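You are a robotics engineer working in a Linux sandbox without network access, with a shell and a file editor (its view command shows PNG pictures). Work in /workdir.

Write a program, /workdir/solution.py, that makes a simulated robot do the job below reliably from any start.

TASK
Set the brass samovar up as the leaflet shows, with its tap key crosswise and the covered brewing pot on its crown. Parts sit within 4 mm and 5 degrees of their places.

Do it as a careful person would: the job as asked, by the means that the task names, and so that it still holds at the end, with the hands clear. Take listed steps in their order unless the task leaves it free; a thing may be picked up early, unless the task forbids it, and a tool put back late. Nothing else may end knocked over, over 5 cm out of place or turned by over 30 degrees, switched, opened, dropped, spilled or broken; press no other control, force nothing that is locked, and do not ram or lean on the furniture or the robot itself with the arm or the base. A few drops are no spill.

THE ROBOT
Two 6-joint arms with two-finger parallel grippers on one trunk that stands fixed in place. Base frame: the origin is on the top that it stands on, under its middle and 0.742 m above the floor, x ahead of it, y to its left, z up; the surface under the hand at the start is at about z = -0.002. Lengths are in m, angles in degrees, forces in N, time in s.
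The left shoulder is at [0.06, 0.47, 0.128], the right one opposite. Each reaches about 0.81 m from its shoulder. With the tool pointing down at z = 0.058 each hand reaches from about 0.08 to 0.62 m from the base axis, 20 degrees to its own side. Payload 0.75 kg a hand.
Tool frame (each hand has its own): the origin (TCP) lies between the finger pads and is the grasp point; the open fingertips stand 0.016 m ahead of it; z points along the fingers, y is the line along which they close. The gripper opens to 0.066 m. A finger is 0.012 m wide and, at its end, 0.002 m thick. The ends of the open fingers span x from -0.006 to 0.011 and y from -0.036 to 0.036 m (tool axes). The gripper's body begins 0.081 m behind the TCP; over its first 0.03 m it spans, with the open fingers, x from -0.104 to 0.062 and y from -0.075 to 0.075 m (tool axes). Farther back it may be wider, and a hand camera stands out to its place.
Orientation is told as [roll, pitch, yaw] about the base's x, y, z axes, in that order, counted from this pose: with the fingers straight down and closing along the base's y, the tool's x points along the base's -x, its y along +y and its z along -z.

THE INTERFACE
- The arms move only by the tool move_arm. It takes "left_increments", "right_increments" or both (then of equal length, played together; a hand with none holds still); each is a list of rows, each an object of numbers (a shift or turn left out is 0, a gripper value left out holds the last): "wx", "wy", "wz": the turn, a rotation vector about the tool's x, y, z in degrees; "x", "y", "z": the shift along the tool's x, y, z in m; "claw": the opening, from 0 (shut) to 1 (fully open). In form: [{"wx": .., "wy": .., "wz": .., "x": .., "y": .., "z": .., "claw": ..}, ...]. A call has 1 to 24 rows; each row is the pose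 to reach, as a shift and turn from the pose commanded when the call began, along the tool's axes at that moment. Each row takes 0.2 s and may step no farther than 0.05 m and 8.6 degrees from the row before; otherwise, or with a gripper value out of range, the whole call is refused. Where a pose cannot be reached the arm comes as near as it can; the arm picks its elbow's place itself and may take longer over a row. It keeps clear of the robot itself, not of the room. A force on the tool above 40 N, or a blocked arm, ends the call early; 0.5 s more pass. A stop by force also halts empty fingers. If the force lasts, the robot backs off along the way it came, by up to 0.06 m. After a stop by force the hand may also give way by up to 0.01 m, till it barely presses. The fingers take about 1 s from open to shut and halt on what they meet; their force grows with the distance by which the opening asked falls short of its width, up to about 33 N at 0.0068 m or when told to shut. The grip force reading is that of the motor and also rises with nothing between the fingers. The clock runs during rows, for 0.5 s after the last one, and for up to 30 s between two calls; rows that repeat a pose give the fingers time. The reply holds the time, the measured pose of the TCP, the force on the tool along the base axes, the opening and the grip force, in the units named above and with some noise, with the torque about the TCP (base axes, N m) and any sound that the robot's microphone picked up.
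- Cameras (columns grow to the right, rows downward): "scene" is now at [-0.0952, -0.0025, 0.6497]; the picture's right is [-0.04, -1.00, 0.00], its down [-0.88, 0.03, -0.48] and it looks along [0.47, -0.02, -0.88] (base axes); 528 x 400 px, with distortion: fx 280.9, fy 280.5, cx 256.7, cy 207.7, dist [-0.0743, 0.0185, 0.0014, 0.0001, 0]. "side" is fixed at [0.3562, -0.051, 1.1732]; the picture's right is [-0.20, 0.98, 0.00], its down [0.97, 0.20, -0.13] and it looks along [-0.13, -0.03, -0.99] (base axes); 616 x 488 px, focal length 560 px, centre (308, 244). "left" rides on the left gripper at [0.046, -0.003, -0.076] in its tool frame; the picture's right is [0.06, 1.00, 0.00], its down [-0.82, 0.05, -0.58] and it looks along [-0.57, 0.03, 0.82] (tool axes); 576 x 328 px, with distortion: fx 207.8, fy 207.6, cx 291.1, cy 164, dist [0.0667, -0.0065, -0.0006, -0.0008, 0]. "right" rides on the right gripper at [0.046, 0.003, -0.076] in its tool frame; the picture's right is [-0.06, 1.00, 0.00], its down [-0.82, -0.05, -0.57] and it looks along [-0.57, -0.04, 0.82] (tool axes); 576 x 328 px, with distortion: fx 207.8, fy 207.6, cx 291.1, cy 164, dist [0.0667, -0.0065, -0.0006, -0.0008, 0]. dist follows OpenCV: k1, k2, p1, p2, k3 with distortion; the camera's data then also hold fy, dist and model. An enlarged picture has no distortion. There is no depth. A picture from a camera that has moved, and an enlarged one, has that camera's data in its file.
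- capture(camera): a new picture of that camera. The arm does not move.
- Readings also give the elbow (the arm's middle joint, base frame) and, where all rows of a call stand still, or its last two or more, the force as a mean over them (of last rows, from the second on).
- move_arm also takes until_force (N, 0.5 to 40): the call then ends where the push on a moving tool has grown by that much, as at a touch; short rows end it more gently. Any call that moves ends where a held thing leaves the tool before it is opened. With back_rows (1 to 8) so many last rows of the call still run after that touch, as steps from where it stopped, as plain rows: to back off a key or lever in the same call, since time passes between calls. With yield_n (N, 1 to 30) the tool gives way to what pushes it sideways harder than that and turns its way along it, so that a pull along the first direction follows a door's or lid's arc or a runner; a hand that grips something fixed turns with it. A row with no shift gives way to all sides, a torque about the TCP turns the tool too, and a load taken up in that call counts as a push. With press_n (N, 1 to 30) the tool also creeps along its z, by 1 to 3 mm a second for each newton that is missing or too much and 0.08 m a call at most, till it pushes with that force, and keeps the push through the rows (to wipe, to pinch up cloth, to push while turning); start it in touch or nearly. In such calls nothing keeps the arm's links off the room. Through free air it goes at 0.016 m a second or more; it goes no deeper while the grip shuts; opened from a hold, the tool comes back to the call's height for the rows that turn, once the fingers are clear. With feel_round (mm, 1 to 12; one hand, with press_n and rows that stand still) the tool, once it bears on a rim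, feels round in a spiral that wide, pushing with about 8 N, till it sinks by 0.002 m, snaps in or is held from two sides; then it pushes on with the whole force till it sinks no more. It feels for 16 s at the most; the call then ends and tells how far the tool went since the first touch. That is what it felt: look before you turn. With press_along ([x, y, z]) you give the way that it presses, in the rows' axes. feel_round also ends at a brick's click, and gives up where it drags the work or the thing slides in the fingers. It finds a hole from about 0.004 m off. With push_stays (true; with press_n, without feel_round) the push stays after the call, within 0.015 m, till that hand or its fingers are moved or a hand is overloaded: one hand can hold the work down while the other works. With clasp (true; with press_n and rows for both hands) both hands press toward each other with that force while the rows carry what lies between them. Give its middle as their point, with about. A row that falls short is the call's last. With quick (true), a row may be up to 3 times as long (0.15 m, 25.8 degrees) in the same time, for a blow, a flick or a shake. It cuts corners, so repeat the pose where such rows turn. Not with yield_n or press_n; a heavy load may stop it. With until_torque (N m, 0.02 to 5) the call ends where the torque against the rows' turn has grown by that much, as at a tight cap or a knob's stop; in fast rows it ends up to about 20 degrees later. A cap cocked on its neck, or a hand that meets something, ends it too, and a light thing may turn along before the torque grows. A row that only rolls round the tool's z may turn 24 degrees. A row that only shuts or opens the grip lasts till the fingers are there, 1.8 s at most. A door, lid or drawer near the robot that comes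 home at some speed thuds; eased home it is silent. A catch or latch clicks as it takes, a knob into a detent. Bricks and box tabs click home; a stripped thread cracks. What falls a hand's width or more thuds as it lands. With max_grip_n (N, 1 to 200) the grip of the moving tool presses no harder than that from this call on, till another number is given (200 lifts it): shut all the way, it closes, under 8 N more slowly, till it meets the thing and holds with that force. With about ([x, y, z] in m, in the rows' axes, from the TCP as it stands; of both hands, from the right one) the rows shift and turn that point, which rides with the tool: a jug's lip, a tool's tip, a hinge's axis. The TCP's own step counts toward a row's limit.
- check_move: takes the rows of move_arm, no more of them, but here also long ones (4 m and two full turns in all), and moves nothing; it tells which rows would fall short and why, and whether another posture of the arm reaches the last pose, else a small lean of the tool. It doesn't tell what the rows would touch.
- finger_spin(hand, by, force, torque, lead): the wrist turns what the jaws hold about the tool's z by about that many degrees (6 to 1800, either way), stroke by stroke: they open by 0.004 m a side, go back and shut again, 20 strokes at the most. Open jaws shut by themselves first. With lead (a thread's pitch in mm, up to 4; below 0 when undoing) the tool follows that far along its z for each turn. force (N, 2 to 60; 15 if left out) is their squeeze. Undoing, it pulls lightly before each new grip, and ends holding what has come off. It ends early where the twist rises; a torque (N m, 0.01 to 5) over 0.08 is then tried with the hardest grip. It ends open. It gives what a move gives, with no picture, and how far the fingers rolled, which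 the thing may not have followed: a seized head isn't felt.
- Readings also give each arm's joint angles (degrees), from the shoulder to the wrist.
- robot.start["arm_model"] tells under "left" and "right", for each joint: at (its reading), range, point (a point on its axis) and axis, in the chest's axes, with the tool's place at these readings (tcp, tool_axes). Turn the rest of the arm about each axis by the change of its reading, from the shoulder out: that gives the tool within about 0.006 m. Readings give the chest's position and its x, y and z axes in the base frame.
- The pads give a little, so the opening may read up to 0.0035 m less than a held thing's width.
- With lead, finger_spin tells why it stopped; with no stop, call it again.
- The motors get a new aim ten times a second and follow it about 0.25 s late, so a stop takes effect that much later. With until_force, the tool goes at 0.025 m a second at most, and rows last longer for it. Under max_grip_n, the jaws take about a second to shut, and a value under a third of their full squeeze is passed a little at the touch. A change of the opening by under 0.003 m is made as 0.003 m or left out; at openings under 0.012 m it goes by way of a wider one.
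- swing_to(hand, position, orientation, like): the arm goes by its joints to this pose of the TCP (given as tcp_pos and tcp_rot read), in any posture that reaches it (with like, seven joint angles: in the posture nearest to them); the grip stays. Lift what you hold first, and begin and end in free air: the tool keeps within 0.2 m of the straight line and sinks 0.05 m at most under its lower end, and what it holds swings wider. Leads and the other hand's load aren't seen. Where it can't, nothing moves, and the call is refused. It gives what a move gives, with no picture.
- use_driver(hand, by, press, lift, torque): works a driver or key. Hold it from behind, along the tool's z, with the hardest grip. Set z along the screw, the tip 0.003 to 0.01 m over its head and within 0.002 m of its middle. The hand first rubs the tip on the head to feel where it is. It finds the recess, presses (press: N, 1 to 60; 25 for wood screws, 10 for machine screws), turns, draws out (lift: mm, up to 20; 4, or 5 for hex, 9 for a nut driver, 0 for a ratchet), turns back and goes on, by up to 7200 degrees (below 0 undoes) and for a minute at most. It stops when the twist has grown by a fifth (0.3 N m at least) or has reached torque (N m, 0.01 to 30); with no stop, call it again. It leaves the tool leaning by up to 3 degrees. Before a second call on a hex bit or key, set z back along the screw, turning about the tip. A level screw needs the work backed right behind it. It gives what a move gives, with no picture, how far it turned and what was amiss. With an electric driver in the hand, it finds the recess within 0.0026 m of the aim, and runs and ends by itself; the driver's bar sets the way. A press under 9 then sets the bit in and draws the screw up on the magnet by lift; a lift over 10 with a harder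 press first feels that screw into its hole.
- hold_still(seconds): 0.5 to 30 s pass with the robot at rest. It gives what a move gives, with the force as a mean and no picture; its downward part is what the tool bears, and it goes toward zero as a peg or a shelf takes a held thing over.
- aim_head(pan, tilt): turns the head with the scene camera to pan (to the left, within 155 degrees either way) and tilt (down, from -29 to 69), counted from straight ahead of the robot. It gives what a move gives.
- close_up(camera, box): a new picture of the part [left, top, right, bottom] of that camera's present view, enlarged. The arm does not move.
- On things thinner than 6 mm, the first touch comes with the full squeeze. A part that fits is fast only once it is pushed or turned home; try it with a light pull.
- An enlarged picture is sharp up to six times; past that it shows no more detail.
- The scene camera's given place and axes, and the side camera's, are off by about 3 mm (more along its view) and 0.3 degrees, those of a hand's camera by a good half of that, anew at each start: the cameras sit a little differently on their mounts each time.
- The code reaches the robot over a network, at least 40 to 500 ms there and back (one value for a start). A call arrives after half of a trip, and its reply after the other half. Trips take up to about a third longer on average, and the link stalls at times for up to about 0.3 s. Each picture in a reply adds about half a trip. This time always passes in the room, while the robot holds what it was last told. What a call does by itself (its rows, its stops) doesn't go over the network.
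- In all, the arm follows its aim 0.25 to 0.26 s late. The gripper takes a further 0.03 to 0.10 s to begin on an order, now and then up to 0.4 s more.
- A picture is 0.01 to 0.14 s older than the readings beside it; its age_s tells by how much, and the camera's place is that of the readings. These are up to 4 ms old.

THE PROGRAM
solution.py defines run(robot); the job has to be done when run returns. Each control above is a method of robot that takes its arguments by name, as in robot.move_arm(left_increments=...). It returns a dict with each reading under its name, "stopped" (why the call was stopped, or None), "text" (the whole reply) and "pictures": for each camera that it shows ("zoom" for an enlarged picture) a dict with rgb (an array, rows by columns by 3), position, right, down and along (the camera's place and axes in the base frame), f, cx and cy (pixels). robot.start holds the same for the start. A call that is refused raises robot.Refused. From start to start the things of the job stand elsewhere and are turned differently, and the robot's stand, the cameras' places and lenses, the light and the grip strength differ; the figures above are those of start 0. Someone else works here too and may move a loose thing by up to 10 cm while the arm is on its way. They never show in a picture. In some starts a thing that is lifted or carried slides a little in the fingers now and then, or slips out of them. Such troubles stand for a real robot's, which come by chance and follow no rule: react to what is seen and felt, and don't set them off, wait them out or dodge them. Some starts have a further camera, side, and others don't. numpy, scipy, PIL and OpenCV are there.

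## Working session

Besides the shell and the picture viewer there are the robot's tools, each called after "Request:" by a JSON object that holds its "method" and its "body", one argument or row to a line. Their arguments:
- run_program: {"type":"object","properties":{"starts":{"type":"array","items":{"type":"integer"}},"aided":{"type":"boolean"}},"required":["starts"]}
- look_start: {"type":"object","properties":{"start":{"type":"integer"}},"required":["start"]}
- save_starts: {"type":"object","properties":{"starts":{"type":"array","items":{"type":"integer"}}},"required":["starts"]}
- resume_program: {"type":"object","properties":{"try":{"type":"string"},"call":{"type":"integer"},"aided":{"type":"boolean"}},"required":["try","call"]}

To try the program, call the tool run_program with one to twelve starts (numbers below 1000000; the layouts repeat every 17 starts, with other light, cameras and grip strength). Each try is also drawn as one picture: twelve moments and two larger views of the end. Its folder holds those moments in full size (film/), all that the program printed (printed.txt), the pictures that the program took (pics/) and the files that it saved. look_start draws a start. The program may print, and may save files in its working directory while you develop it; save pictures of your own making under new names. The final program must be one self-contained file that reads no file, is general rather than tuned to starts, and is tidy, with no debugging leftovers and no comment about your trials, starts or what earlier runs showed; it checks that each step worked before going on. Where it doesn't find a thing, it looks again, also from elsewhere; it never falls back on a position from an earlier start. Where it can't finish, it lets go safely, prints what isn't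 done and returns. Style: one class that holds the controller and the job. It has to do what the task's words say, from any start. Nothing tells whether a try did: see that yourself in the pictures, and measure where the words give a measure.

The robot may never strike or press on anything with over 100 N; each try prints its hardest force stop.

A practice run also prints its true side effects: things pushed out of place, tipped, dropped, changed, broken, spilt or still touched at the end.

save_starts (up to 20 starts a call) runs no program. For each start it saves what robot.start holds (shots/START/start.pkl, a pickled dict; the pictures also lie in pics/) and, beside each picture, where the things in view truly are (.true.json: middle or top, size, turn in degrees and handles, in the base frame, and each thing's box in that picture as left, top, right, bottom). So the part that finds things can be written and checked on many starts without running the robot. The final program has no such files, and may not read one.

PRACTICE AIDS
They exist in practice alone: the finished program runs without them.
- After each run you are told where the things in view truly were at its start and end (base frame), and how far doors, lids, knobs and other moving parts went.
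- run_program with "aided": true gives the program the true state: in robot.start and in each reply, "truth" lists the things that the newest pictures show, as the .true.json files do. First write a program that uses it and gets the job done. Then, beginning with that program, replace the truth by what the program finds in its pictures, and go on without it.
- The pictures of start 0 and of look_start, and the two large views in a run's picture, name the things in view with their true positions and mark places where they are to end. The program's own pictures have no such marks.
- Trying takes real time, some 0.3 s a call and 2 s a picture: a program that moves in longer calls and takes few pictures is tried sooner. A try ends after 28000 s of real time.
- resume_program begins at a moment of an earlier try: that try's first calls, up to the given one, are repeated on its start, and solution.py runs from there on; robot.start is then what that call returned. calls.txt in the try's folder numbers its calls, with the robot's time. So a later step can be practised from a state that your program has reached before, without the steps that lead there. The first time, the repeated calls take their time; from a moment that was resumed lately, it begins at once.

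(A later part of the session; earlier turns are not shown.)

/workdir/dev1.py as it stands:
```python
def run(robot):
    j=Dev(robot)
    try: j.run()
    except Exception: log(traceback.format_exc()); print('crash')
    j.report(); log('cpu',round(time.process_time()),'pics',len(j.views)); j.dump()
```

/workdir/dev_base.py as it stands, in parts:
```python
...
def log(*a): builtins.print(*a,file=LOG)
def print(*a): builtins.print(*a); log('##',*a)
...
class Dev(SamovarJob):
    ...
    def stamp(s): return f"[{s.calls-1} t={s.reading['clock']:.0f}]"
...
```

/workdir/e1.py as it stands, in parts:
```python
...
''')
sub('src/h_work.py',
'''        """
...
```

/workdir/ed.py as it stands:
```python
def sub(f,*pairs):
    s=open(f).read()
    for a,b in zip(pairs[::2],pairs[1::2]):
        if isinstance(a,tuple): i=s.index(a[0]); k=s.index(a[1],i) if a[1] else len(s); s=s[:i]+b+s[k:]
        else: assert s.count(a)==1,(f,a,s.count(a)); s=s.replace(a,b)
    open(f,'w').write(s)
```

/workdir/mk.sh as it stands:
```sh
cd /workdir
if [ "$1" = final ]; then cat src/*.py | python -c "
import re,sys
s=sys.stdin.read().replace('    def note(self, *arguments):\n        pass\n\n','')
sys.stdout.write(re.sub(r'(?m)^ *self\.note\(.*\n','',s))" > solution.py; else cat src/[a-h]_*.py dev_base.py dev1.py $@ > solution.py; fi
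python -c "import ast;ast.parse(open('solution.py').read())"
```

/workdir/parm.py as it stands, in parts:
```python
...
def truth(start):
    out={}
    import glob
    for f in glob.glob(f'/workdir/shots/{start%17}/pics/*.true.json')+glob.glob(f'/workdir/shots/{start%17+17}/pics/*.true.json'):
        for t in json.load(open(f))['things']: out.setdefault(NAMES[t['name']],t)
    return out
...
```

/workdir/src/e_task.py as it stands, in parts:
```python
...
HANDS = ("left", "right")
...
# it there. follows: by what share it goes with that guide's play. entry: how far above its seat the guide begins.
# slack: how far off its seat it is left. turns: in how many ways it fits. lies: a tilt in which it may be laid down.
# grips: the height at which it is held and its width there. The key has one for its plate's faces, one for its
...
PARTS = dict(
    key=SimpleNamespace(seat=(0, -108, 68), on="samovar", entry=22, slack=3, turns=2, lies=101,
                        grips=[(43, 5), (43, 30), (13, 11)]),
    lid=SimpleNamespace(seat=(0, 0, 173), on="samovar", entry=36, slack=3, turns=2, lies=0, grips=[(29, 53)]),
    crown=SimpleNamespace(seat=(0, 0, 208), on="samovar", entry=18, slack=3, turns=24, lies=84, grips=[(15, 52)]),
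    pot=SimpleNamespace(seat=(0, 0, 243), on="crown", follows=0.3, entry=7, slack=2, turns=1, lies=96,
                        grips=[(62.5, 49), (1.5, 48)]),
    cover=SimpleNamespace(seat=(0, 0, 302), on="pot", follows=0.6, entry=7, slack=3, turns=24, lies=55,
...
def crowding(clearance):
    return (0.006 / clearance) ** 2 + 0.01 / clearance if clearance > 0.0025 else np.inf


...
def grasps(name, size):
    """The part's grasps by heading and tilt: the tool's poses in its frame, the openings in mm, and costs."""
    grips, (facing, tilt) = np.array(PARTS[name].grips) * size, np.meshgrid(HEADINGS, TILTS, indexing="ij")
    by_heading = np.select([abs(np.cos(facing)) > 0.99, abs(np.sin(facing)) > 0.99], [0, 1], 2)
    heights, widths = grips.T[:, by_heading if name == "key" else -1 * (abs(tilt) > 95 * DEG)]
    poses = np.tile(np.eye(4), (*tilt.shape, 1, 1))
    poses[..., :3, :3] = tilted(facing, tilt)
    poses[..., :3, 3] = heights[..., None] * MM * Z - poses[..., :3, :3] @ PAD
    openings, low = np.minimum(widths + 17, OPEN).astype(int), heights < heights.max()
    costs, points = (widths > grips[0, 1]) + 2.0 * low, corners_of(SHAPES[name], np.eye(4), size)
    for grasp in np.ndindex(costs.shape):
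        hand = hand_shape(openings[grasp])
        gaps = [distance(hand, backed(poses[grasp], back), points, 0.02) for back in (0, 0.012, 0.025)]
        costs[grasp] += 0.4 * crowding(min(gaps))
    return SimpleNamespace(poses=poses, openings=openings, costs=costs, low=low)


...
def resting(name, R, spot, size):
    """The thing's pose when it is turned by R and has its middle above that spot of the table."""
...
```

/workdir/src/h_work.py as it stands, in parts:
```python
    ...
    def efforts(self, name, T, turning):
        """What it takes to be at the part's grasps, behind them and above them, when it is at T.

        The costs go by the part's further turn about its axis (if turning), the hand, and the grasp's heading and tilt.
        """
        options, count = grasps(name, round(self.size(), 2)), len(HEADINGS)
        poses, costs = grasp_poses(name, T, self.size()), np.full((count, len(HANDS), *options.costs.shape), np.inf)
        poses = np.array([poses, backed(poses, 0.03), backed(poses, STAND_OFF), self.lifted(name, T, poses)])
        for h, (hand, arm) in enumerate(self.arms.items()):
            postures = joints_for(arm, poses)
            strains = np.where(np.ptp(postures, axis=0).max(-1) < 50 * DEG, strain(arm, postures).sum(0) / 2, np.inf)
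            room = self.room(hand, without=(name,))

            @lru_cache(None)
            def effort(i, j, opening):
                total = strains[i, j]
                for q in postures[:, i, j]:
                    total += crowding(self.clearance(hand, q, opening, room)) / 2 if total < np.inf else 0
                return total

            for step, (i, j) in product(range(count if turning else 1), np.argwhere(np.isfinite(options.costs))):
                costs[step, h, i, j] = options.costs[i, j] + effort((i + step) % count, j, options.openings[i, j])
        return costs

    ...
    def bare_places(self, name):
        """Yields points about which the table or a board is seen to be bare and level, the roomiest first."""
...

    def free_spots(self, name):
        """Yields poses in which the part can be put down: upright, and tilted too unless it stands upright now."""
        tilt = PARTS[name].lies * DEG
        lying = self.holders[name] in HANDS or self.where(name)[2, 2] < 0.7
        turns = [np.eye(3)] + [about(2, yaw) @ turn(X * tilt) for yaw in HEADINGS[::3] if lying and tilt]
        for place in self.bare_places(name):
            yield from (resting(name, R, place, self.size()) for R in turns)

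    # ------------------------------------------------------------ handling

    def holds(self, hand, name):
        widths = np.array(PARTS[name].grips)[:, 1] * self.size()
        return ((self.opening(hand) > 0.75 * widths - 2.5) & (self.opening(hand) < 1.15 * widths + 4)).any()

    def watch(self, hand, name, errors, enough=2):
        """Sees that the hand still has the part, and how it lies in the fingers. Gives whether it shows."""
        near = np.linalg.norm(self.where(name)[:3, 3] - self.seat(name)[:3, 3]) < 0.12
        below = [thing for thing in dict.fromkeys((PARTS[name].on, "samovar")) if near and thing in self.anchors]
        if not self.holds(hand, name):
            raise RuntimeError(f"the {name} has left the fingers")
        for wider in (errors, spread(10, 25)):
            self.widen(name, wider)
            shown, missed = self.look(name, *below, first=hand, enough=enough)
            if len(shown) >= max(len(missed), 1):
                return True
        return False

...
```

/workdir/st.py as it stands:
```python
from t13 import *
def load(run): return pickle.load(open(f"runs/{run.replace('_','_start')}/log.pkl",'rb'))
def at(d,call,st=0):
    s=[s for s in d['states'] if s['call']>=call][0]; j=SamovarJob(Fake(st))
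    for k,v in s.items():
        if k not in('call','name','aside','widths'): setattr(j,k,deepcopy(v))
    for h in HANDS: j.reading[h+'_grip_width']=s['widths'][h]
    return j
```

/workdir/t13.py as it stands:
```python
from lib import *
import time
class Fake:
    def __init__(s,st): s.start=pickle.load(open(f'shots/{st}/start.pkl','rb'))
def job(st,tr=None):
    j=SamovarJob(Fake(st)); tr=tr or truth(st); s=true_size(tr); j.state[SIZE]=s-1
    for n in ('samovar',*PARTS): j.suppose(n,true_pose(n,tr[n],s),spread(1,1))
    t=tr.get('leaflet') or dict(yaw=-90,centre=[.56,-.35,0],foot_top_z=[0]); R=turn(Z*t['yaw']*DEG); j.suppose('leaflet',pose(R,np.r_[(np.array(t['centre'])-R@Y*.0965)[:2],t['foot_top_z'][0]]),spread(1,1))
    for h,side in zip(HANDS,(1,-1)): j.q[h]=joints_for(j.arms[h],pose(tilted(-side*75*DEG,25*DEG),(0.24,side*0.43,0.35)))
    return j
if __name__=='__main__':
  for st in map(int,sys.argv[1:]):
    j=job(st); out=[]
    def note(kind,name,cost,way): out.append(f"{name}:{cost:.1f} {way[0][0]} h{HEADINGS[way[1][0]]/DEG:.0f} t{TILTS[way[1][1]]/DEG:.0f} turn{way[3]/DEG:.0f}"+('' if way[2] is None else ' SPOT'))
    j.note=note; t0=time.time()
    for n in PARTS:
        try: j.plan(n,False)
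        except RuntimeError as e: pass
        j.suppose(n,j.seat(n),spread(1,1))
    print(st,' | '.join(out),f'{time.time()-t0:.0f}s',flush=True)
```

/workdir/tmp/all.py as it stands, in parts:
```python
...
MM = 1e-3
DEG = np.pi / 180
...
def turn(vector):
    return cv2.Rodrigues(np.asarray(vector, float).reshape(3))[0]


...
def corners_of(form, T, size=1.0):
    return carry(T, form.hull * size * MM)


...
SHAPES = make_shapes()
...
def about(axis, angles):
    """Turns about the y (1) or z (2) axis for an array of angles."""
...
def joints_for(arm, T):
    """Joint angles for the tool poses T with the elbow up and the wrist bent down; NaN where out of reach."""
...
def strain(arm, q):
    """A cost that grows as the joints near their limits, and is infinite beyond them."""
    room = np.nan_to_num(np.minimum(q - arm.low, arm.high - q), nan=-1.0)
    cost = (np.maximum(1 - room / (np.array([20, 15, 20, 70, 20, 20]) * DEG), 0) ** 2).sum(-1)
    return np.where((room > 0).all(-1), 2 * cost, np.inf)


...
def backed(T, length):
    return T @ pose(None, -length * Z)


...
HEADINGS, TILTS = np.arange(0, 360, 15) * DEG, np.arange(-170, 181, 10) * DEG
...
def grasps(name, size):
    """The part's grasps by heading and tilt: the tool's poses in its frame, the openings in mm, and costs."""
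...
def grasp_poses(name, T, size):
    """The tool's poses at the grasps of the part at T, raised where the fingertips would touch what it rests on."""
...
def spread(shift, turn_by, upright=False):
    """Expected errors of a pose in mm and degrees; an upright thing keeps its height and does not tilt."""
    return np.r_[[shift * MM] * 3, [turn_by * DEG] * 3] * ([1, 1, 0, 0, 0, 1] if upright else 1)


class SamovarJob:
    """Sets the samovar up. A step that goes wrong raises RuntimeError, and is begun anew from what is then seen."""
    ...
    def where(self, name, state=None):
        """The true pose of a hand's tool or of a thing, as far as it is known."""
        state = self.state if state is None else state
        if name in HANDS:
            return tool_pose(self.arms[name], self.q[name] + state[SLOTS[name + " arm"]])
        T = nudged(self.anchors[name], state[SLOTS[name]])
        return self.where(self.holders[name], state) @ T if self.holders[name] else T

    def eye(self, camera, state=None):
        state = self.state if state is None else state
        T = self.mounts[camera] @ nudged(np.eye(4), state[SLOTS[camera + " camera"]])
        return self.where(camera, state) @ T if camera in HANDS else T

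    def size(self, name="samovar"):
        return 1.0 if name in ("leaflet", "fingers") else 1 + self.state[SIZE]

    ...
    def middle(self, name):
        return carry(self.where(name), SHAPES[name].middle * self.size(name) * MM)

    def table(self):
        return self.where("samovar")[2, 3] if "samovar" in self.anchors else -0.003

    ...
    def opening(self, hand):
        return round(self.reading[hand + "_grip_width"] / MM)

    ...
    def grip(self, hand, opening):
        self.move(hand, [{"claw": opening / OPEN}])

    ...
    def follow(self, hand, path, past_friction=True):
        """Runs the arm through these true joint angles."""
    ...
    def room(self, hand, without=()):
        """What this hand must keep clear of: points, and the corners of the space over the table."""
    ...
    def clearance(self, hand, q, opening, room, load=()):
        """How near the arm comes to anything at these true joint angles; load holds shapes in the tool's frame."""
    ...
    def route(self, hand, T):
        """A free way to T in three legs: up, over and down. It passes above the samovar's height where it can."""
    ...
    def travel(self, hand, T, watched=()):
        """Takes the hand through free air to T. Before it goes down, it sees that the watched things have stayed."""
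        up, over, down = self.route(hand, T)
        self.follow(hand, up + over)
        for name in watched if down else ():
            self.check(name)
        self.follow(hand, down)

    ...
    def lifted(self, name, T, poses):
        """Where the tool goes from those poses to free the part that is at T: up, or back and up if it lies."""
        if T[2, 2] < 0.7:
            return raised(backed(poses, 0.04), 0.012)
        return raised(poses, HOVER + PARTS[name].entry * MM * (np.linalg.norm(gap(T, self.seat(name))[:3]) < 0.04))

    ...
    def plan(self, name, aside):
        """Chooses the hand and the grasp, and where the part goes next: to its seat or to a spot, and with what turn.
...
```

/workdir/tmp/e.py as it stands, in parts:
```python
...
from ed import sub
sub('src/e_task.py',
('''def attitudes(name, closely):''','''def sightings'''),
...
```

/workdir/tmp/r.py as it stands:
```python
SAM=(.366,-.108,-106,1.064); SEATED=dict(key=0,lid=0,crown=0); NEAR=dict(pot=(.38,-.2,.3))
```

```bash
cd /workdir && cat > t38.py <<'EOF'
from st import *
d=load('028_232'); j=at(d,0); T=j.where('pot'); o=grasps('pot',1.07); P=grasp_poses('pot',T,1.065)
P=np.array([P,backed(P,.03),backed(P,.07),j.lifted('pot',T,P)]); out=[]
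for hand,arm in j.arms.items():
    Q=joints_for(arm,P); room=j.room(hand,without=('pot',))
    for i,k in np.argwhere(np.isfinite(strain(arm,Q).sum(0))):
        c=np.array([j.clearance(hand,q,66,room) for q in Q[:,i,k]])*1000
        out.append((c.min(),hand,round(HEADINGS[i]/DEG),round(TILTS[k]/DEG),round(float(o.costs[i,k]),1),c))
for r in sorted(out,key=lambda r:-r[0])[:12]: print(*r[1:])
print(o.costs[[0,2,4,6]][:,27:])
EOF
OMP_NUM_THREADS=1 python t38.py
```

```text
right 225 -150 inf [33.78 36.58 38.44 37.92]
right 255 -140 inf [30.63 32.09 35.37 33.78]
right 255 -130 inf [29.68 31.   34.29 36.07]
right 240 -140 inf [28.89 29.42 30.67 34.06]
right 240 -150 inf [28.7  36.64 39.46 41.95]
right 210 -150 inf [27.79 38.81 39.99 43.05]
right 75 150 inf [25.83 31.15 44.05 30.21]
right 255 -120 inf [24.09 23.24 23.24 27.64]
right 225 -140 inf [26.01 22.97 22.97 27.73]
right 225 -160 inf [22.86 39.65 46.35 41.06]
right 270 -130 inf [21.63 37.5  44.15 41.88]
right 210 -160 inf [21.3  36.32 38.   36.14]
[[inf inf inf inf inf inf inf inf inf]
 [inf inf inf inf inf inf inf inf inf]
 [inf inf inf inf inf inf inf inf inf]
 [inf inf inf inf inf inf inf inf inf]]
```

```bash
cd /workdir && python - <<'EOF'
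from ed import sub
sub('src/e_task.py','(1.5, 48)','(1, 48)',
'0.4 * crowding(min(gaps))','0.4 * crowding(min(gaps) + 0.005 * (name == "pot" and low[grasp]))',
'''    """The part's grasps by heading and tilt: the tool's poses in its frame, the openings in mm, and costs."""
''','''    """The part's grasps by heading and tilt: the tool's poses in its frame, the openings in mm, and costs.

    The fingers keep clear of the part, except at the pot's short foot, where their tips may touch its belly.
    """
''')
EOF
cat >> t38.py <<'EOF'
def bp(name):
    for p in ((.2,-.3,0),(.15,.15,0),(.3,-.38,.009)): yield np.array(p)+j.table()*Z
j.bare_places=bp; j.note=lambda *a: print(a[2],a[3][0],HEADINGS[a[3][1][0]]/DEG,TILTS[a[3][1][1]]/DEG,a[3][2:]); j.plan('pot',False)
EOF
OMP_NUM_THREADS=1 python t38.py | tail -10
```

```text
right 255 -120 3.4 [24.45 23.59 23.57 27.64]
right 225 -140 3.4 [26.35 23.31 23.31 27.73]
right 225 -160 3.4 [22.68 39.76 46.46 41.07]
right 210 -160 3.4 [21.8  36.33 37.99 36.14]
right 270 -130 3.4 [21.37 37.24 44.05 41.77]
[[3.29 3.3  3.32 3.41 3.38 3.2  3.3  3.11 3.14]
 [3.27 3.29 3.39 3.4  3.41 3.38 3.23 3.12 3.2 ]
 [3.27 3.29 3.39 3.4  3.41 3.38 3.23 3.12 3.2 ]
 [3.29 3.3  3.32 3.41 3.38 3.2  3.3  3.11 3.14]]
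inf left 0.0 -170.0 [None, np.float64(0.0)]Traceback (most recent call last):
  File "/workdir/t38.py", line 13, in <module>
    j.bare_places=bp; j.note=lambda *a: print(a[2],a[3][0],HEADINGS[a[3][1][0]]/DEG,TILTS[a[3][1][1]]/DEG,a[3][2:]); j.plan('pot',False)
                                                                                                                     ~~~~~~^^^^^^^^^^^^^
  File "/workdir/tmp/all.py", line 1407, in plan
    raise RuntimeError(f"no hand can move the {name}")
RuntimeError: no hand can move the pot
```

```bash
cd /workdir && python - <<'EOF'
from ed import sub
sub('src/e_task.py','lies=101','lies=[101]','turns=2, lies=0','turns=2, lies=[]','lies=84','lies=[84]','lies=96','lies=[96, -96]','lies=55','lies=[55]',
'lies: a tilt in which','lies: tilts in which')
sub('src/h_work.py',
'''        tilt = PARTS[name].lies * DEG
        lying = self.holders[name] in HANDS or self.where(name)[2, 2] < 0.7
        turns = [np.eye(3)] + [about(2, yaw) @ turn(X * tilt) for yaw in HEADINGS[::3] if lying and tilt]
''','''        tilts = PARTS[name].lies if self.holders[name] in HANDS or self.where(name)[2, 2] < 0.7 else []
        turns = [np.eye(3)] + [about(2, yaw) @ turn(X * tilt * DEG) for yaw, tilt in product(HEADINGS[::3], tilts)]
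''')
EOF
time OMP_NUM_THREADS=1 python t38.py | tail -4;  awk 'length>120' src/*.py
```

```text
15.131837284939639 right 90.0 150.0 [array([[ 0.71,  0.07, -0.7 ,  0.22],
       [ 0.71, -0.07,  0.7 , -0.33],
       [ 0.  , -0.99, -0.1 ,  0.04],
       [ 0.  ,  0.  ,  0.  ,  1.  ]]), np.float64(0.0)]
real	0m11.065s
user	0m10.707s
sys	0m0.059s
```

```bash
cd /workdir && sh mk.sh resume.py tmp/r.py
```

```text
(no output)
```

Request:
{"method": "resume_program", "body": {
  "try": "026_start232",
  "call": 266,
  "aided": true
}}

```text
start 232: the program ran to its end; ended at 1696 s after 517 calls; force stops 0; side effects: sv pot is still touched; picture: runs/029_start232/film.png
truly, at the start (base frame, m): brass charcoal samovar middle [0.346, -0.102, 0.115], turned -106.0 degrees; brass tap key middle [0.246, 0.135, 0.025], turned 81.0 degrees; samovar ring lid middle [0.532, 0.11, 0.021], turned 166.0 degrees; samovar crown middle [0.029, -0.173, 0.017], turned -61.0 degrees; small brewing pot middle [0.367, -0.382, 0.039], turned 172.0 degrees; brewing pot cover middle [0.139, -0.278, 0.01], turned 99.0 degrees; teapot board middle [0.309, -0.41, -0.001], turned -94.0 degrees; samovar lid board middle [0.406, 0.192, 0.012], turned -105.0 degrees; samovar leaflet middle [0.569, -0.42, 0.127], turned -97.0 degrees
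truly, at the end (base frame, m): brass charcoal samovar middle [0.346, -0.102, 0.115], turned -106.0 degrees; brass tap key middle [0.257, -0.077, 0.098], turned 74.0 degrees; samovar ring lid middle [0.366, -0.108, 0.199], turned 74.0 degrees; samovar crown middle [0.367, -0.108, 0.239], turned -83.0 degrees; small brewing pot middle [0.12, 0.162, 0.061], turned 10.0 degrees; brewing pot cover middle [0.139, -0.278, 0.01], turned 99.0 degrees; samovar lid board middle [0.406, 0.192, 0.012], turned -105.0 degrees
Setback: the pot has turned in the fingers.
Setback: no hand can move the pot.
Setback: no hand can move the pot.
Setback: no hand can move the pot.
Setback: no hand can move the pot.
Setback: no hand can move the pot.
Setback: no hand can move the pot.
Setback: no hand can move the pot.
Setback: no hand can move the pot.
Setback: no hand can move the pot.
Setback: no hand can move the pot.
Setback: no hand can move the pot.
The hands are not clear: no hand can move the pot.
The hands are not clear: no hand can move the pot.
The hands are not clear: no hand can move the pot.
Not in place: pot, cover.
```

```bash
cd /workdir && grep -v 'examined\|scanned\|see [sclk]\|see peg' runs/029_start232/log.txt | awk '/PLAN pot/{f=1} f' | cut -c1-175 | sed -n 1,52p
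```

```text
PLAN pot [54 t=444] cost=18.4 right heading=105 tilt=140 spot=[128.4 145.   43.9] turn=0
     see pot     side   [58 t=593] m=0.78 n=444 chi=1 d=[ 0.1  0.   0.1 -0.   0.2 -0.   0.2] err=[-1.4  1.9  2.1] yaw=0 tilt=162/162
     see pot     right  [61 t=597] m=0.82 n=462 chi=5 d=[3.7 6.1 2.6 0.6 0.4 0.1 0.5] err=[0.6 3.  1.6] yaw=0 tilt=162/162
     see pot     right  [65 t=601] m=0.77 n=385 chi=1 d=[ 0.4  0.3 -0.2  0.   0.1 -0.1 -0. ] err=[0.7 3.1 1.4] yaw=0 tilt=162/162
  gripped pot [68 t=608] width=51.5 force=20.6 off=[ 2.5 -0.1  2.1  0.5 -0.5  0.1]
     see pot     right  [70 t=610] m=0.81 n=305 chi=3 d=[ 2.6  1.  -0.2  2.3 -1.7  2.9 -0. ] err=[-0.4  3.2  0.8] yaw=0 tilt=160/161
     see pot     side   [71 t=610] m=0.78 n=438 chi=1 d=[-0.2 -0.2 -0.1 -0.6 -0.3 -0.1  0. ] err=[0.8 2.6 0.5] yaw=0 tilt=161/161
    MISS pot     right  [77 t=628] m=0.30 n=314 chi=17 d=[-3.7 -0.9 -5.2 -1.4 -2.1 -0.4  0.1] err=[ 7.4 16.3 28.1] yaw=-10 tilt=96/142
MOVED [78 t=628] pot left 0.19034074246883392 0.770316481590271 [  0.5   0.8  -2.1 -49.    6.7  15. ]
     see pot     left   [78 t=628] m=0.77 n=486 chi=5 d=[  0.5   0.8  -2.1 -49.    6.7  15.    0. ] err=[-1.7  1.4  2.8] yaw=1 tilt=143/142
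     see pot     side   [79 t=628] m=0.80 n=153 chi=1 d=[-0.2 -0.7  0.   0.1  0.3 -0.6  0.2] err=[-2.2  1.   2.8] yaw=0 tilt=142/142
     see pot     scene  [80 t=628] m=0.85 n=214 chi=1 d=[-0.4 -0.1  0.3 -0.   0.2 -0.1  0.1] err=[-2.3  1.1  2.8] yaw=0 tilt=142/142
## Setback: the pot has turned in the fingers.
PLAN pot [107 t=634] cost=inf left heading=0 tilt=-170 spot=None turn=0
## Setback: no hand can move the pot.
PLAN pot [134 t=714] cost=inf left heading=0 tilt=-170 spot=None turn=0
## Setback: no hand can move the pot.
PLAN pot [161 t=795] cost=inf left heading=0 tilt=-170 spot=None turn=0
## Setback: no hand can move the pot.
FOUND samovar [166 t=872] at [344.2 -99.4 116.1] yaw=-105 tilt=0 size=1.066 err=[-1.8  2.6  1.1] yaw=1 tilt=0/0
FOUND leaflet [170 t=872] at [ 569.4 -416.2  124.2] yaw=-97 tilt=0 size=1.066 err=[ 0.4  3.8 -2.8] yaw=-0 tilt=0/0
FOUND cover [173 t=872] at [ 139.1 -275.5   11.9] yaw=0 tilt=0 size=1.066 err=[0.1 2.5 1.9] yaw=81 tilt=0/0
FOUND peg [178 t=872] at [308.  186.1   4.5] yaw=-0 tilt=0 size=1.066 
PLAN pot [199 t=872] cost=inf left heading=0 tilt=-170 spot=None turn=0
## Setback: no hand can move the pot.
PLAN pot [226 t=981] cost=inf left heading=0 tilt=-170 spot=None turn=0
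## Setback: no hand can move the pot.
PLAN pot [255 t=1060] cost=inf left heading=0 tilt=-170 spot=None turn=0
## Setback: no hand can move the pot.
PLAN pot [282 t=1124] cost=inf left heading=0 tilt=-170 spot=None turn=0
## Setback: no hand can move the pot.
FOUND samovar [287 t=1203] at [344.1 -99.2 116.1] yaw=-105 tilt=0 size=1.066 err=[-1.9  2.8  1.1] yaw=1 tilt=0/0
FOUND leaflet [291 t=1203] at [ 569.3 -416.   124.1] yaw=-97 tilt=0 size=1.066 
FOUND cover [294 t=1203] at [ 139.1 -275.4   12.3] yaw=-88 tilt=0 size=1.066 err=[0.1 2.6 2.3] yaw=-7 tilt=0/0
FOUND peg [299 t=1203] at [307.9 186.3   4.8] yaw=-0 tilt=0 size=1.066 
PLAN pot [320 t=1203] cost=inf left heading=0 tilt=-170 spot=None turn=0
## Setback: no hand can move the pot.
PLAN pot [347 t=1321] cost=inf left heading=0 tilt=-170 spot=None turn=0
## Setback: no hand can move the pot.
PLAN pot [374 t=1401] cost=inf left heading=0 tilt=-170 spot=None turn=0
## Setback: no hand can move the pot.
PLAN pot [401 t=1488] cost=inf left heading=0 tilt=-170 spot=None turn=0
## Setback: no hand can move the pot.
PLAN pot [439 t=1569] cost=inf left heading=0 tilt=-170 spot=None turn=0
## The hands are not clear: no hand can move the pot.
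PLAN pot [476 t=1610] cost=inf left heading=0 tilt=-170 spot=None turn=0
## The hands are not clear: no hand can move the pot.
PLAN pot [513 t=1651] cost=inf left heading=0 tilt=-170 spot=None turn=0
## The hands are not clear: no hand can move the pot.
## Not in place: pot, cover.
final key 0.6mm 0.2deg [-0.5 -0.2  0.   0.   0.2  0.1]
final lid 1.6mm 0.4deg [ 0.2 -1.6  0.1 -0.2 -0.1 -0.3]
```

```bash
cd /workdir && python - <<'EOF'
from ed import sub
sub('src/e_task.py','lies=[96, -96]','lies=[123, -123]',
'''heights < heights.max()
''','''heights < heights.max()
    shallow = low & (name == "pot")
''',
'0.005 * (name == "pot" and low[grasp])','0.005 * shallow[grasp]',
'costs=costs, low=low)','costs=costs, low=low, shallow=shallow)',
"except at the pot's short foot, where their tips may touch its belly.","but in the shallow grip on the pot's foot their tips may touch its belly.")
sub('src/h_work.py',
'''        poses = np.array([poses, backed(poses, 0.03)''','''        pivoting = 20 * options.shallow * (poses[..., :3, 1] @ np.cross(T[:3, 2], Z)) ** 2
        poses = np.array([poses, backed(poses, 0.03)''',
'''                total = strains[i, j]
''','''                total = strains[i, j] + pivoting[i, j]
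''',
('''    def free_spots(self, name):''','''    # ------------------------------------------------------------ handling'''),
'''    def free_spots(self, name):
        """Yields poses in which the part can be put down.

        They are upright, and tilted too unless it stands upright now. Last, a held part may go down as it hangs.
        """
        held, R, places = self.holders[name] in HANDS, self.where(name)[:3, :3], []
        tilts = PARTS[name].lies if held or R[2, 2] < 0.7 else []
        turns = [np.eye(3)] + [about(2, yaw) @ turn(X * tilt * DEG) for yaw, tilt in product(HEADINGS[::3], tilts)]
        for place in self.bare_places(name):
            places.append(place)
            yield from (resting(name, attitude, place, self.size()) for attitude in turns)
        for place, yaw in product(places, HEADINGS[::3]) if held else ():
            yield resting(name, about(2, yaw) @ R, place, self.size())

''')
EOF
awk 'length>120' src/*.py; OMP_NUM_THREADS=1 python t38.py | tail -4; sh mk.sh resume.py tmp/r.py
```

```text
19.66288488633895 right 195.0 -170.0 [array([[ 0.71,  0.39, -0.59,  0.22],
       [ 0.71, -0.39,  0.59, -0.32],
       [ 0.  , -0.84, -0.54,  0.06],
       [ 0.  ,  0.  ,  0.  ,  1.  ]]), np.float64(0.0)]
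```

Request:
{"method": "resume_program", "body": {
  "try": "026_start232",
  "call": 266,
  "aided": true
}}

```text
start 232: the program ran to its end; ended at 1007 s after 360 calls; force stops 0; side effects: none; picture: runs/030_start232/film.png
truly, at the start (base frame, m): brass charcoal samovar middle [0.346, -0.102, 0.115], turned -106.0 degrees; brass tap key middle [0.246, 0.135, 0.025], turned 81.0 degrees; samovar ring lid middle [0.532, 0.11, 0.021], turned 166.0 degrees; samovar crown middle [0.029, -0.173, 0.017], turned -61.0 degrees; small brewing pot middle [0.367, -0.382, 0.039], turned 172.0 degrees; brewing pot cover middle [0.139, -0.278, 0.01], turned 99.0 degrees; teapot board middle [0.309, -0.41, -0.001], turned -94.0 degrees; samovar lid board middle [0.406, 0.192, 0.012], turned -105.0 degrees; samovar leaflet middle [0.569, -0.42, 0.127], turned -97.0 degrees
truly, at the end (base frame, m): brass charcoal samovar middle [0.346, -0.102, 0.115], turned -106.0 degrees; brass tap key middle [0.257, -0.077, 0.098], turned 74.0 degrees; samovar ring lid middle [0.366, -0.108, 0.199], turned 74.0 degrees; samovar crown middle [0.367, -0.108, 0.239], turned -83.0 degrees; small brewing pot middle [0.367, -0.108, 0.289], turned -106.0 degrees; brewing pot cover middle [0.366, -0.108, 0.333], turned -117.0 degrees; teapot board middle [0.309, -0.41, -0.001], turned -94.0 degrees; samovar leaflet middle [0.569, -0.42, 0.127], turned -97.0 degrees
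Setback: the left arm cannot reach.
Setback: the left arm was stopped (stopped in row 12 (left hand): the held thing left the tool; the commanded pose is now the measured one).
Setback: the pot has turned in the fingers.
The samovar is set up.
```

```bash
cd /workdir && grep -v 'examined\|scanned\|see [sclk]\|see peg\|   lower' runs/030_start232/log.txt | awk '/PLAN pot/{f=1} f' | sed 's/ n=[0-9]*//; s/ size=.*//' | awk '/     see/{sub(/d=\[[^]]*\]/,"")} 1' | cut -c1-150 | sed -n 1,82p
```

```text
PLAN pot [53 t=444] cost=21.7 right heading=195 tilt=-160 spot=[149.7 158.   56.1] turn=0
     see pot     side   [56 t=582] m=0.74 chi=0  err=[-1.   2.6  1.2] yaw=0 tilt=162/162
     see pot     right  [59 t=586] m=0.84 chi=2  err=[0.4 3.3 1.1] yaw=0 tilt=162/162
     see pot     right  [63 t=590] m=0.79 chi=1  err=[0.5 3.4 0.8] yaw=0 tilt=162/162
  gripped pot [66 t=596] width=51.1 force=20.5 off=[-0.2  1.2  1.4  0.4 -0.3 -0.3]
     see pot     right  [68 t=598] m=0.79 chi=0  err=[-0.1  3.   0.4] yaw=4 tilt=162/162
     see pot     scene  [69 t=598] m=0.61 chi=1  err=[-0.4  3.3  0.4] yaw=0 tilt=162/162
     see pot     right  [75 t=616] m=0.79 chi=4  err=[-2.3  2.4  5.1] yaw=0 tilt=122/123
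     see pot     scene  [76 t=616] m=0.79 chi=4  err=[-2.   1.   1.1] yaw=0 tilt=123/123
     see pot     left   [77 t=616] m=0.70 chi=1  err=[-1.9  1.   1.3] yaw=0 tilt=123/123
     see pot     right  [79 t=620] m=0.77 chi=1  err=[-2.8  1.4  1.8] yaw=0 tilt=123/124
     see pot     scene  [80 t=620] m=0.80 chi=1  err=[-1.9  0.3  1.5] yaw=0 tilt=123/124
     see pot     right  [82 t=623] m=0.77 chi=1  err=[-3.1  1.4  1.8] yaw=1 tilt=123/123
     see pot     scene  [83 t=623] m=0.80 chi=6  err=[-2.2  1.3  1.1] yaw=1 tilt=123/123
     trim [84 t=626] [-0.8  0.7 -0.2] [-0.  0.  0.] [-1.0, -5.4, -0.3]
     trim [85 t=628] [-0.7  1.8  2.2] [-0.  0.  0.] [-1.0, -5.6, -0.5]
  entry pot [85 t=628] [ 0.5 -0.6 13.5 -0.1  0.1 -0.5]
  down pot [87 t=630] [-0.4 -0.9 -0.4 -0.1  0.2 -0.5]
     see pot     right  [88 t=630] m=0.79 chi=0  err=[-2.   1.2  0.2] yaw=1 tilt=123/123
     see pot     scene  [89 t=630] m=0.80 chi=1  err=[-1.8  1.2  0.2] yaw=1 tilt=123/123
  seen pot [89 t=630] [-0.6 -0.7  0.1 -0.   0.3 -0.2]
MOVED [92 t=636] pot right 0.34837159514427185 0.7769829630851746 [11.3 15.7 -0.6  5.6 -5.6 16.7]
     see pot     right  [92 t=636] m=0.78 chi=7  err=[-4.8 -1.1  0.4] yaw=18 tilt=124/124
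MOVED [93 t=636] pot scene 0.6169931292533875 0.7180624008178711 [  2.1   0.9   1.  -16.2  10.6 -13. ]
     see pot     scene  [93 t=636] m=0.72 chi=4  err=[-2.6  0.   1.2] yaw=5 tilt=124/124
TURNED [93 t=636] pot 9.0 34.364280700683594
     see pot     right  [93 t=636] m=0.85 chi=1  err=[-2.9 -0.1  1. ] yaw=0 tilt=123/124
     see pot     scene  [93 t=636] m=0.83 chi=0  err=[-2.6  0.1  1.3] yaw=0 tilt=123/124
  released pot [93 t=636] [ 10.3  14.    0.6 -14.2  11.   -0.2]
     see pot     scene  [99 t=651] m=0.83 chi=0  err=[-2.5  0.1  1.4] yaw=0 tilt=123/124
     see pot     scene  [109 t=651] m=0.83 chi=0  err=[-2.5  0.   1.3] yaw=0 tilt=123/124
     see pot     side   [110 t=651] m=0.83 chi=4  err=[-2.3  0.2  1.1] yaw=0 tilt=124/124
PLAN pot [110 t=651] cost=10.5 left heading=240 tilt=-70 spot=None turn=0
     see pot     scene  [114 t=668] m=0.84 chi=0  err=[-2.3  0.1  1.1] yaw=0 tilt=124/124
     see pot     left   [117 t=670] m=0.80 chi=7  err=[-1.9 -0.8  1.2] yaw=0 tilt=124/124
     see pot     left   [121 t=674] m=0.80 chi=3  err=[-1.9 -0.6  1.1] yaw=0 tilt=124/124
  gripped pot [124 t=679] width=54.2 force=21.1 off=[-0.2  1.  -0.8  0.4 -0.5 -0.1]
    MISS pot     left   [126 t=681] m=0.23 chi=0 d=[ 1.1  0.2 -0.3 -0.9  0.5 -0.4 -0. ] err=[-4.6 -2.6 34.9] yaw=-39 tilt=124/54
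    MISS pot     side   [127 t=681] m=0.17 chi=0 d=[ 0.5  0.  -0.1 -2.4 -0.1 -0.4 -0. ] err=[-4.6 -2.6 34.9] yaw=-39 tilt=124/54
    MISS pot     scene  [128 t=681] m=0.19 chi=60 d=[ -6.  -12.6 -11.9  -3.   -5.   -3.4  -0.2] err=[-4.6 -2.6 34.9] yaw=-39 tilt=124/54
    MISS pot     left   [129 t=681] m=0.28 chi=5 d=[ 12.6   1.1 -18.9   8.    4.8   7.9   0.4] err=[-4.6 -2.6 34.9] yaw=-39 tilt=124/54
    MISS pot     side   [130 t=681] m=0.30 chi=20 d=[ 25.1 -30.3  -2.   42.6  47.7   4.4  -0.1] err=[-4.6 -2.6 34.9] yaw=-39 tilt=124/54
MOVED [131 t=681] pot scene 0.39131173491477966 0.7422003149986267 [  2.4   2.3 -71.   31.5  62.7   5.6]
     see pot     scene  [131 t=681] m=0.74 chi=17  err=[-3.7 -4.4  5.3] yaw=-5 tilt=54/54
## Setback: the left arm cannot reach.
PLAN pot [145 t=695] cost=8.8 left heading=240 tilt=0 spot=[458.4 360.   -5.5] turn=210
## Setback: the left arm was stopped (stopped in row 12 (left hand): the held thing left the tool; the commanded pose is now the measured one).
     see pot     scene  [155 t=719] m=0.73 chi=0  err=[-1.6 -1.6  1.9] yaw=174 tilt=0/0
     see pot     scene  [155 t=719] m=0.80 chi=2  err=[-1.6 -1.7  2. ] yaw=101 tilt=0/0
     see pot     scene  [155 t=719] m=0.88 chi=1  err=[-1.6 -1.8  2.1] yaw=0 tilt=0/0
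     see pot     scene  [155 t=719] m=0.75 chi=2  err=[-1.7 -2.   2.2] yaw=-96 tilt=0/0
     see pot     scene  [155 t=719] m=0.88 chi=1  err=[-1.6 -1.8  2.1] yaw=0 tilt=0/0
     see pot     scene  [158 t=719] m=0.80 chi=2  err=[-1.6 -1.7  2. ] yaw=101 tilt=0/0
     see pot     side   [158 t=719] m=0.78 chi=7  err=[-0.9 -0.5  0.5] yaw=110 tilt=0/0
     see pot     left   [158 t=719] m=0.73 chi=2  err=[-0.9 -0.7  0.8] yaw=110 tilt=0/0
     see pot     right  [158 t=719] m=0.76 chi=2  err=[-0.9 -0.5  0.4] yaw=110 tilt=0/0
     see pot     scene  [158 t=719] m=0.88 chi=1  err=[-1.6 -1.8  2.1] yaw=0 tilt=0/0
     see pot     side   [158 t=719] m=0.91 chi=1  err=[-1.  -0.4  0.5] yaw=0 tilt=0/0
     see pot     left   [158 t=719] m=0.87 chi=1  err=[-0.9 -0.5  0.6] yaw=0 tilt=0/0
     see pot     right  [158 t=719] m=0.83 chi=4  err=[-0.9 -0.2  0.2] yaw=-0 tilt=0/0
     see pot     scene  [158 t=719] m=0.88 chi=1  err=[-1.6 -1.8  2.1] yaw=0 tilt=0/0
     see pot     side   [158 t=719] m=0.91 chi=1  err=[-1.  -0.4  0.5] yaw=0 tilt=0/0
     see pot     left   [158 t=719] m=0.87 chi=1  err=[-0.9 -0.5  0.6] yaw=0 tilt=0/0
     see pot     right  [158 t=719] m=0.83 chi=4  err=[-0.9 -0.2  0.2] yaw=-0 tilt=0/0
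FOUND pot [158 t=719] at [189.1 235.8  30.2] yaw=147 tilt=0
     see pot     scene  [168 t=719] m=0.87 chi=0  err=[-0.9 -0.3  0.2] yaw=-0 tilt=0/0
     see pot     side   [169 t=719] m=0.92 chi=1  err=[-0.9 -0.3  0.2] yaw=-0 tilt=0/0
PLAN pot [169 t=719] cost=4.6 left heading=60 tilt=70 spot=None turn=0
     see pot     left   [172 t=757] m=0.78 chi=4  err=[-0.9 -0.3  0.7] yaw=-0 tilt=0/0
     see pot     left   [176 t=760] m=0.78 chi=1  err=[-1.  -0.4  0.8] yaw=-0 tilt=0/0
  gripped pot [178 t=765] width=53.8 force=20.5 off=[-0.2  0.5  1.2 -0.3 -0.3  0.1]
     see pot     left   [180 t=767] m=0.69 chi=0  err=[-1.5 -0.8  1.4] yaw=-0 tilt=1/0
     see pot     scene  [181 t=767] m=0.87 chi=2  err=[-1.1 -1.   0.7] yaw=-0 tilt=0/0
    MISS pot     left   [187 t=779] m=0.19 chi=3 d=[ 0.3  1.1 -2.   2.6  1.8 -0.9  0.1] err=[-16.6  11.7   1.8] yaw=16 tilt=0/31
MOVED [188 t=779] pot side 0.3341267704963684 0.7254085540771484 [ 28.7 -22.6   3.8 -22.6 -22.    2. ]
     see pot     side   [188 t=779] m=0.73 chi=3  err=[-0.9  2.2 -0.2] yaw=14 tilt=31/31
     see pot     scene  [189 t=779] m=0.74 chi=1  err=[-0.8  2.2 -1.4] yaw=14 tilt=31/31
     see pot     right  [190 t=779] m=0.62 chi=1  err=[-0.5  3.3 -1.9] yaw=14 tilt=31/31
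TURNED [190 t=779] pot -14.999999999999982 149.48162841796875
     see pot     side   [190 t=779] m=0.86 chi=0  err=[-0.6  3.  -0.6] yaw=0 tilt=31/31
     see pot     scene  [190 t=779] m=0.82 chi=1  err=[-0.6  3.1 -1.7] yaw=0 tilt=31/31
     see pot     right  [190 t=779] m=0.79 chi=0  err=[-0.5  3.2 -1.8] yaw=0 tilt=31/31
```

```bash
cd /workdir && python - <<'EOF'
import glob,re
rows=[]
for f in sorted(glob.glob('runs/0[123][0-9]_start*/log.txt')):
    if int(f[5:8])<14: continue
    L=open(f).read().split('\n'); size=1; 
    for i,l in enumerate(L):
        m=re.search(r'size=([\d.]+)',l)
        if m: size=float(m[1])
        m=re.match(r'PLAN pot.*heading=(\d+) tilt=(-?\d+)',l)
        if m: h,t=int(m[1]),int(m[2])
        m=re.match(r'  gripped pot.*width=([\d.]+) force=([\d.]+) off=\[(.*)\]',l)
        if m:
            ev=[]
            for k in L[i+1:]:
                if k.startswith('PLAN') or 'released' in k: break
                if k.startswith('MOVED') and ' pot ' in k: ev.append('moved'+k[k.rindex('['):])
                if 'Setback' in k: ev.append(k[12:40])
            rows.append((abs(t),h if t>=0 else (h+180)%360,round(float(m[1])-49*size,1),float(m[2]),m[3].split()[2],f[5:17],ev[:2]))
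for r in sorted(rows): print(*r)
EOF
```

```text
20 165 -0.4 25.3 1.1 026_start229 []
20 165 -0.4 32.0 -0.4 024_start8/l ['dev drop.']
20 165 -0.4 33.0 -0. 015_start8/l []
30 30 1.1 24.8 0.6 018_start16/ []
30 30 1.1 25.1 0.9 018_start16/ []
30 105 -0.4 33.1 0.9 021_start210 []
30 105 -0.3 32.6 0.6 025_start227 []
30 105 -0.2 30.0 0.4 022_start221 []
30 135 -0.6 32.8 0.5 025_start223 []
30 135 -0.4 25.0 1.7 019_start9/l []
30 135 -0.4 32.8 -0.5 017_start11/ []
30 135 -0.4 32.8 0.3 020_start36/ []
30 135 -0.4 32.8 1. 021_start213 []
30 135 -0.4 32.9 -0.3 021_start215 []
30 135 -0.3 19.6 1.3 026_start230 []
30 135 -0.3 24.4 2.3 019_start9/l ['dev drop.']
30 135 -0.3 24.5 2.3 017_start9/l []
30 135 -0.3 29.8 -0.3 017_start2/l []
30 135 0.2 20.8 0.1 026_start232 ['the right arm was stopped (s', 'the pot is nowhere to be see']
30 165 -0.6 33.2 1.1 021_start214 []
30 165 -0.5 31.5 0.1 026_start231 ['moved[ 1.9  7.5 -6.5  5.9 -1.3  0.2]', 'the right arm cannot reach.']
30 165 -0.5 32.4 0.6 019_start5/l []
30 165 -0.5 32.8 0.9 019_start5/l ['dev drop.']
30 165 -0.3 28.3 0.3 015_start6/l []
30 165 -0.3 32.7 0.5 017_start10/ []
30 180 1.0 21.0 0.3 014_start7/l []
40 105 -0.6 28.5 1.1 026_start228 []
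40 105 -0.4 20.9 1.1 015_start7/l []
40 105 -0.4 32.8 0.8 019_start3/l ['dev drop.', 'the pot is nowhere to be see']
40 105 -0.2 33.0 0.9 018_start20/ []
40 105 -0.0 19.7 1. 025_start224 []
40 105 -0.0 32.7 1.1 020_start37/ []
40 135 -0.4 32.5 1. 021_start212 []
40 135 0.0 30.8 -0.5 018_start28/ []
40 180 0.5 32.6 2.4 022_start220 []
40 180 0.7 24.4 1.5 018_start16/ []
40 180 1.2 21.1 1. 022_start218 []
40 180 1.4 25.2 1. 018_start14/ []
50 105 -0.4 24.4 1.6 018_start16/ []
50 105 -0.4 25.1 1.3 018_start16/ []
50 180 1.2 31.6 0.1 020_start34/ ['moved[ 0.1  0.2 -4.  -0.2  0.1  2.1]']
50 180 1.3 22.2 0.2 016_start17/ []
50 195 -0.5 33.0 1.6 016_start5/l []
50 195 -0.4 27.8 2.2 025_start226 []
50 195 -0.4 29.5 1.7 020_start39/ []
50 210 1.1 33.3 -0.1 021_start211 []
60 75 -0.5 32.6 1.2 025_start225 []
60 75 -0.4 31.7 1.1 020_start38/ []
60 75 -0.3 22.9 1.1 017_start4/l []
60 90 1.5 30.7 -0.5 018_start28/ []
60 90 1.5 30.7 0.2 018_start28/ []
60 90 1.5 31.0 0.8 018_start28/ ['the right arm was stopped (s']
60 90 1.5 31.1 -0.4 018_start28/ []
60 90 1.5 31.2 -0. 018_start28/ []
60 105 -0.3 32.7 -0. 018_start20/ []
60 105 -0.2 32.9 0.7 018_start20/ []
60 105 -0.0 24.8 0.3 018_start14/ []
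60 105 -0.0 25.1 0.2 018_start14/ []
60 135 -0.1 30.0 0.4 022_start216 ['moved[-13.4  -1.9  10.6   1.6   0.8   0.9]']
60 135 -0.0 32.3 0. 026_start233 []
60 135 0.1 33.2 0.1 017_start12/ []
60 165 -0.4 32.8 0.9 018_start15/ []
60 165 -0.3 23.5 0.6 022_start219 []
60 195 0.2 28.5 -0.8 014_start1/l []
60 240 0.8 32.6 0.2 014_start3/l []
60 345 1.2 32.5 0.2 014_start3/l []
70 60 1.6 20.5 1.2 030_start232 ['moved[ 28.7 -22.6   3.8 -22.6 -22.    2. ]', 'the pot has turned in the fi']
70 60 1.7 20.4 -0.5 030_start232 ['moved[ 4.9 -6.6 -3.1 -4.5 -3.4  0.2]']
70 60 2.0 21.1 -0.8 030_start232 ['moved[  2.4   2.3 -71.   31.5  62.7   5.6]', 'the left arm cannot reach.']
70 105 -0.2 23.5 1. 020_start35/ []
70 105 -0.1 21.6 1.3 018_start18/ []
70 105 -0.1 22.3 0.5 025_start222 []
70 105 -0.1 28.5 1.2 023_start1/l ['dev drop.']
70 105 -0.1 28.6 1.3 024_start1/l ['dev drop.']
70 105 -0.1 29.1 1.1 014_start1/l ['the right arm was stopped (s']
70 180 0.7 33.7 -0.9 016_start13/ []
70 180 1.0 24.9 0.7 022_start217 []
70 180 1.3 28.6 0.4 014_start1/l []
140 105 -0.7 20.6 2.1 029_start232 ['moved[  0.5   0.8  -2.1 -49.    6.7  15. ]', 'the pot has turned in the fi']
160 15 -1.1 20.5 1.4 030_start232 ['moved[11.3 15.7 -0.6  5.6 -5.6 16.7]', 'moved[  2.1   0.9   1.  -16.2  10.6 -13. ]']
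```

```bash
cd /workdir && python - <<'EOF'
import glob,re,collections
rows=collections.defaultdict(list)
for f in sorted(glob.glob('runs/0[123][0-9]_start*/log.txt')):
    if int(f[5:8])<14: continue
    L=open(f).read().split('\n'); size=1; 
    for i,l in enumerate(L):
        m=re.search(r'size=([\d.]+)',l)
        if m: size=float(m[1])
        m=re.match(r'PLAN lid.*heading=(\d+) tilt=(-?\d+)',l)
        if m: h,t=int(m[1]),int(m[2])
        m=re.match(r'  gripped lid.*width=([\d.]+) force=([\d.]+) off=\[(.*)\]',l)
        if m:
            ev=''
            for k in L[i+1:]:
                if k.startswith('PLAN') or 'released' in k: break
                if k.startswith('MOVED') and ' lid ' in k: ev+='m'
                if 'Setback' in k and 'dev' not in k: ev+='s'
            rows[h%180].append(f"{float(m[1])-53*size:.1f}{ev}")
for r in sorted(rows): print(r,*rows[r])
EOF
```

```text
0 1.5 1.0 1.1 1.8 1.8 1.4 1.6 1.1 1.1 1.6 1.2 1.1 1.6s 1.5 1.4 1.1 1.5 1.2 1.5 1.5 1.6 1.3s 1.3 1.0 1.7
15 -0.3 -0.3 -0.4 -0.2
30 1.0 1.4 1.1 1.2 1.3 1.1 0.9 1.0 1.3 1.3
45 -0.1 -0.3 -0.4
120 1.1s 1.1s 1.1
135 -0.3 -0.4
150 1.7 1.3 1.6 1.3 1.3 1.2 1.0 1.3
165 -0.3 -0.3 -0.2 -0.3 0.2 -0.4 -0.4 -0.4 -0.3 -0.2 -0.4 -0.1 -0.3s -0.4
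```

```bash
cd /workdir && python - <<'EOF'
from ed import sub
sub('src/e_task.py',
'''    costs, points = (widths > grips[0, 1]) + 2.0 * low, corners_of(SHAPES[name], np.eye(4), size)
''','''    on_corners = (np.cos(12 * facing) > 0) & (name in ("lid", "pot"))
    costs, points = (widths > grips[0, 1]) + 2 * low + 0.7 * on_corners, corners_of(SHAPES[name], np.eye(4), size)
''',
'''their tips may touch its belly.
''','''their tips may touch its belly.
    The lid's collar and the pot's rim have twelve sides, and are best held by their flats.
''')
sub('src/h_work.py','for wider in (errors, spread(10, 25)):','for wider in (errors, spread(10, 25), errors):')
EOF
cat drop.py; cat > drop2.py <<'EOF'
# dev: lets go of some parts once, somewhere along their carry
def _travel(s,hand,T,watched=()):
    name=s.held(hand); s.dropped=getattr(s,'dropped',set())
    if not hasattr(s,'rng'): s.rng=np.random.default_rng(int(abs(s.robot.start['left_tcp_pos'][0])*1e4))
    if name in DROPS and name not in s.dropped:
        s.dropped.add(name); up,over,down=s.route(hand,T); path=up+over
        s.follow(hand,path[:max(2,int(len(path)*s.rng.uniform(.15,.75)))])
        log('DROP',name,s.stamp(),s.middle(name)/MM); s.grip(hand,min(66,s.opening(hand)+15)); raise RuntimeError('dev drop')
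    return SamovarJob.travel(s,hand,T,watched)
Dev.travel=_travel
_step=Dev.step
def _st(s,stuck):
    s.fails=getattr(s,'fails',0)
    try: r=_step(s,stuck and s.fails>2); s.fails=0; return r
    except RuntimeError as e:
        if 'dev drop' in str(e): return True
        s.fails+=1
        if s.fails>4: log('GIVEUP',e,{n:(t['centre'],t['yaw'],t['tilt']) for n,t in s.truth.items() if n in PARTS}); return False
        raise
Dev.step=_st
DROPS=('key','lid','crown','pot','cover')
EOF
sh mk.sh drop2.py
```

```text
_follow=Dev.follow
def _travel(s,hand,T,watched=()):
    name=s.held(hand); s.dropped=getattr(s,'dropped',set())
    rng=np.random.default_rng(int(abs(s.robot.start['left_tcp_pos'][0])*1e4)+len(s.dropped))
    if name in DROP and name not in s.dropped:
        s.dropped.add(name); h=rng.uniform(*DROP[name])
        try: s.glide(hand,raised(s.where(hand),h)@pose(about(1,rng.uniform(-25,25)*DEG)))
        except RuntimeError: pass
        log('DROP',name,s.stamp(),s.middle(name)/MM)
        s.grip(hand,66); raise RuntimeError('dev drop')
    SamovarJob.travel(s,hand,T,watched)
Dev.travel=_travel
DROP=dict(crown=(.05,.09),cover=(.03,.07))
```

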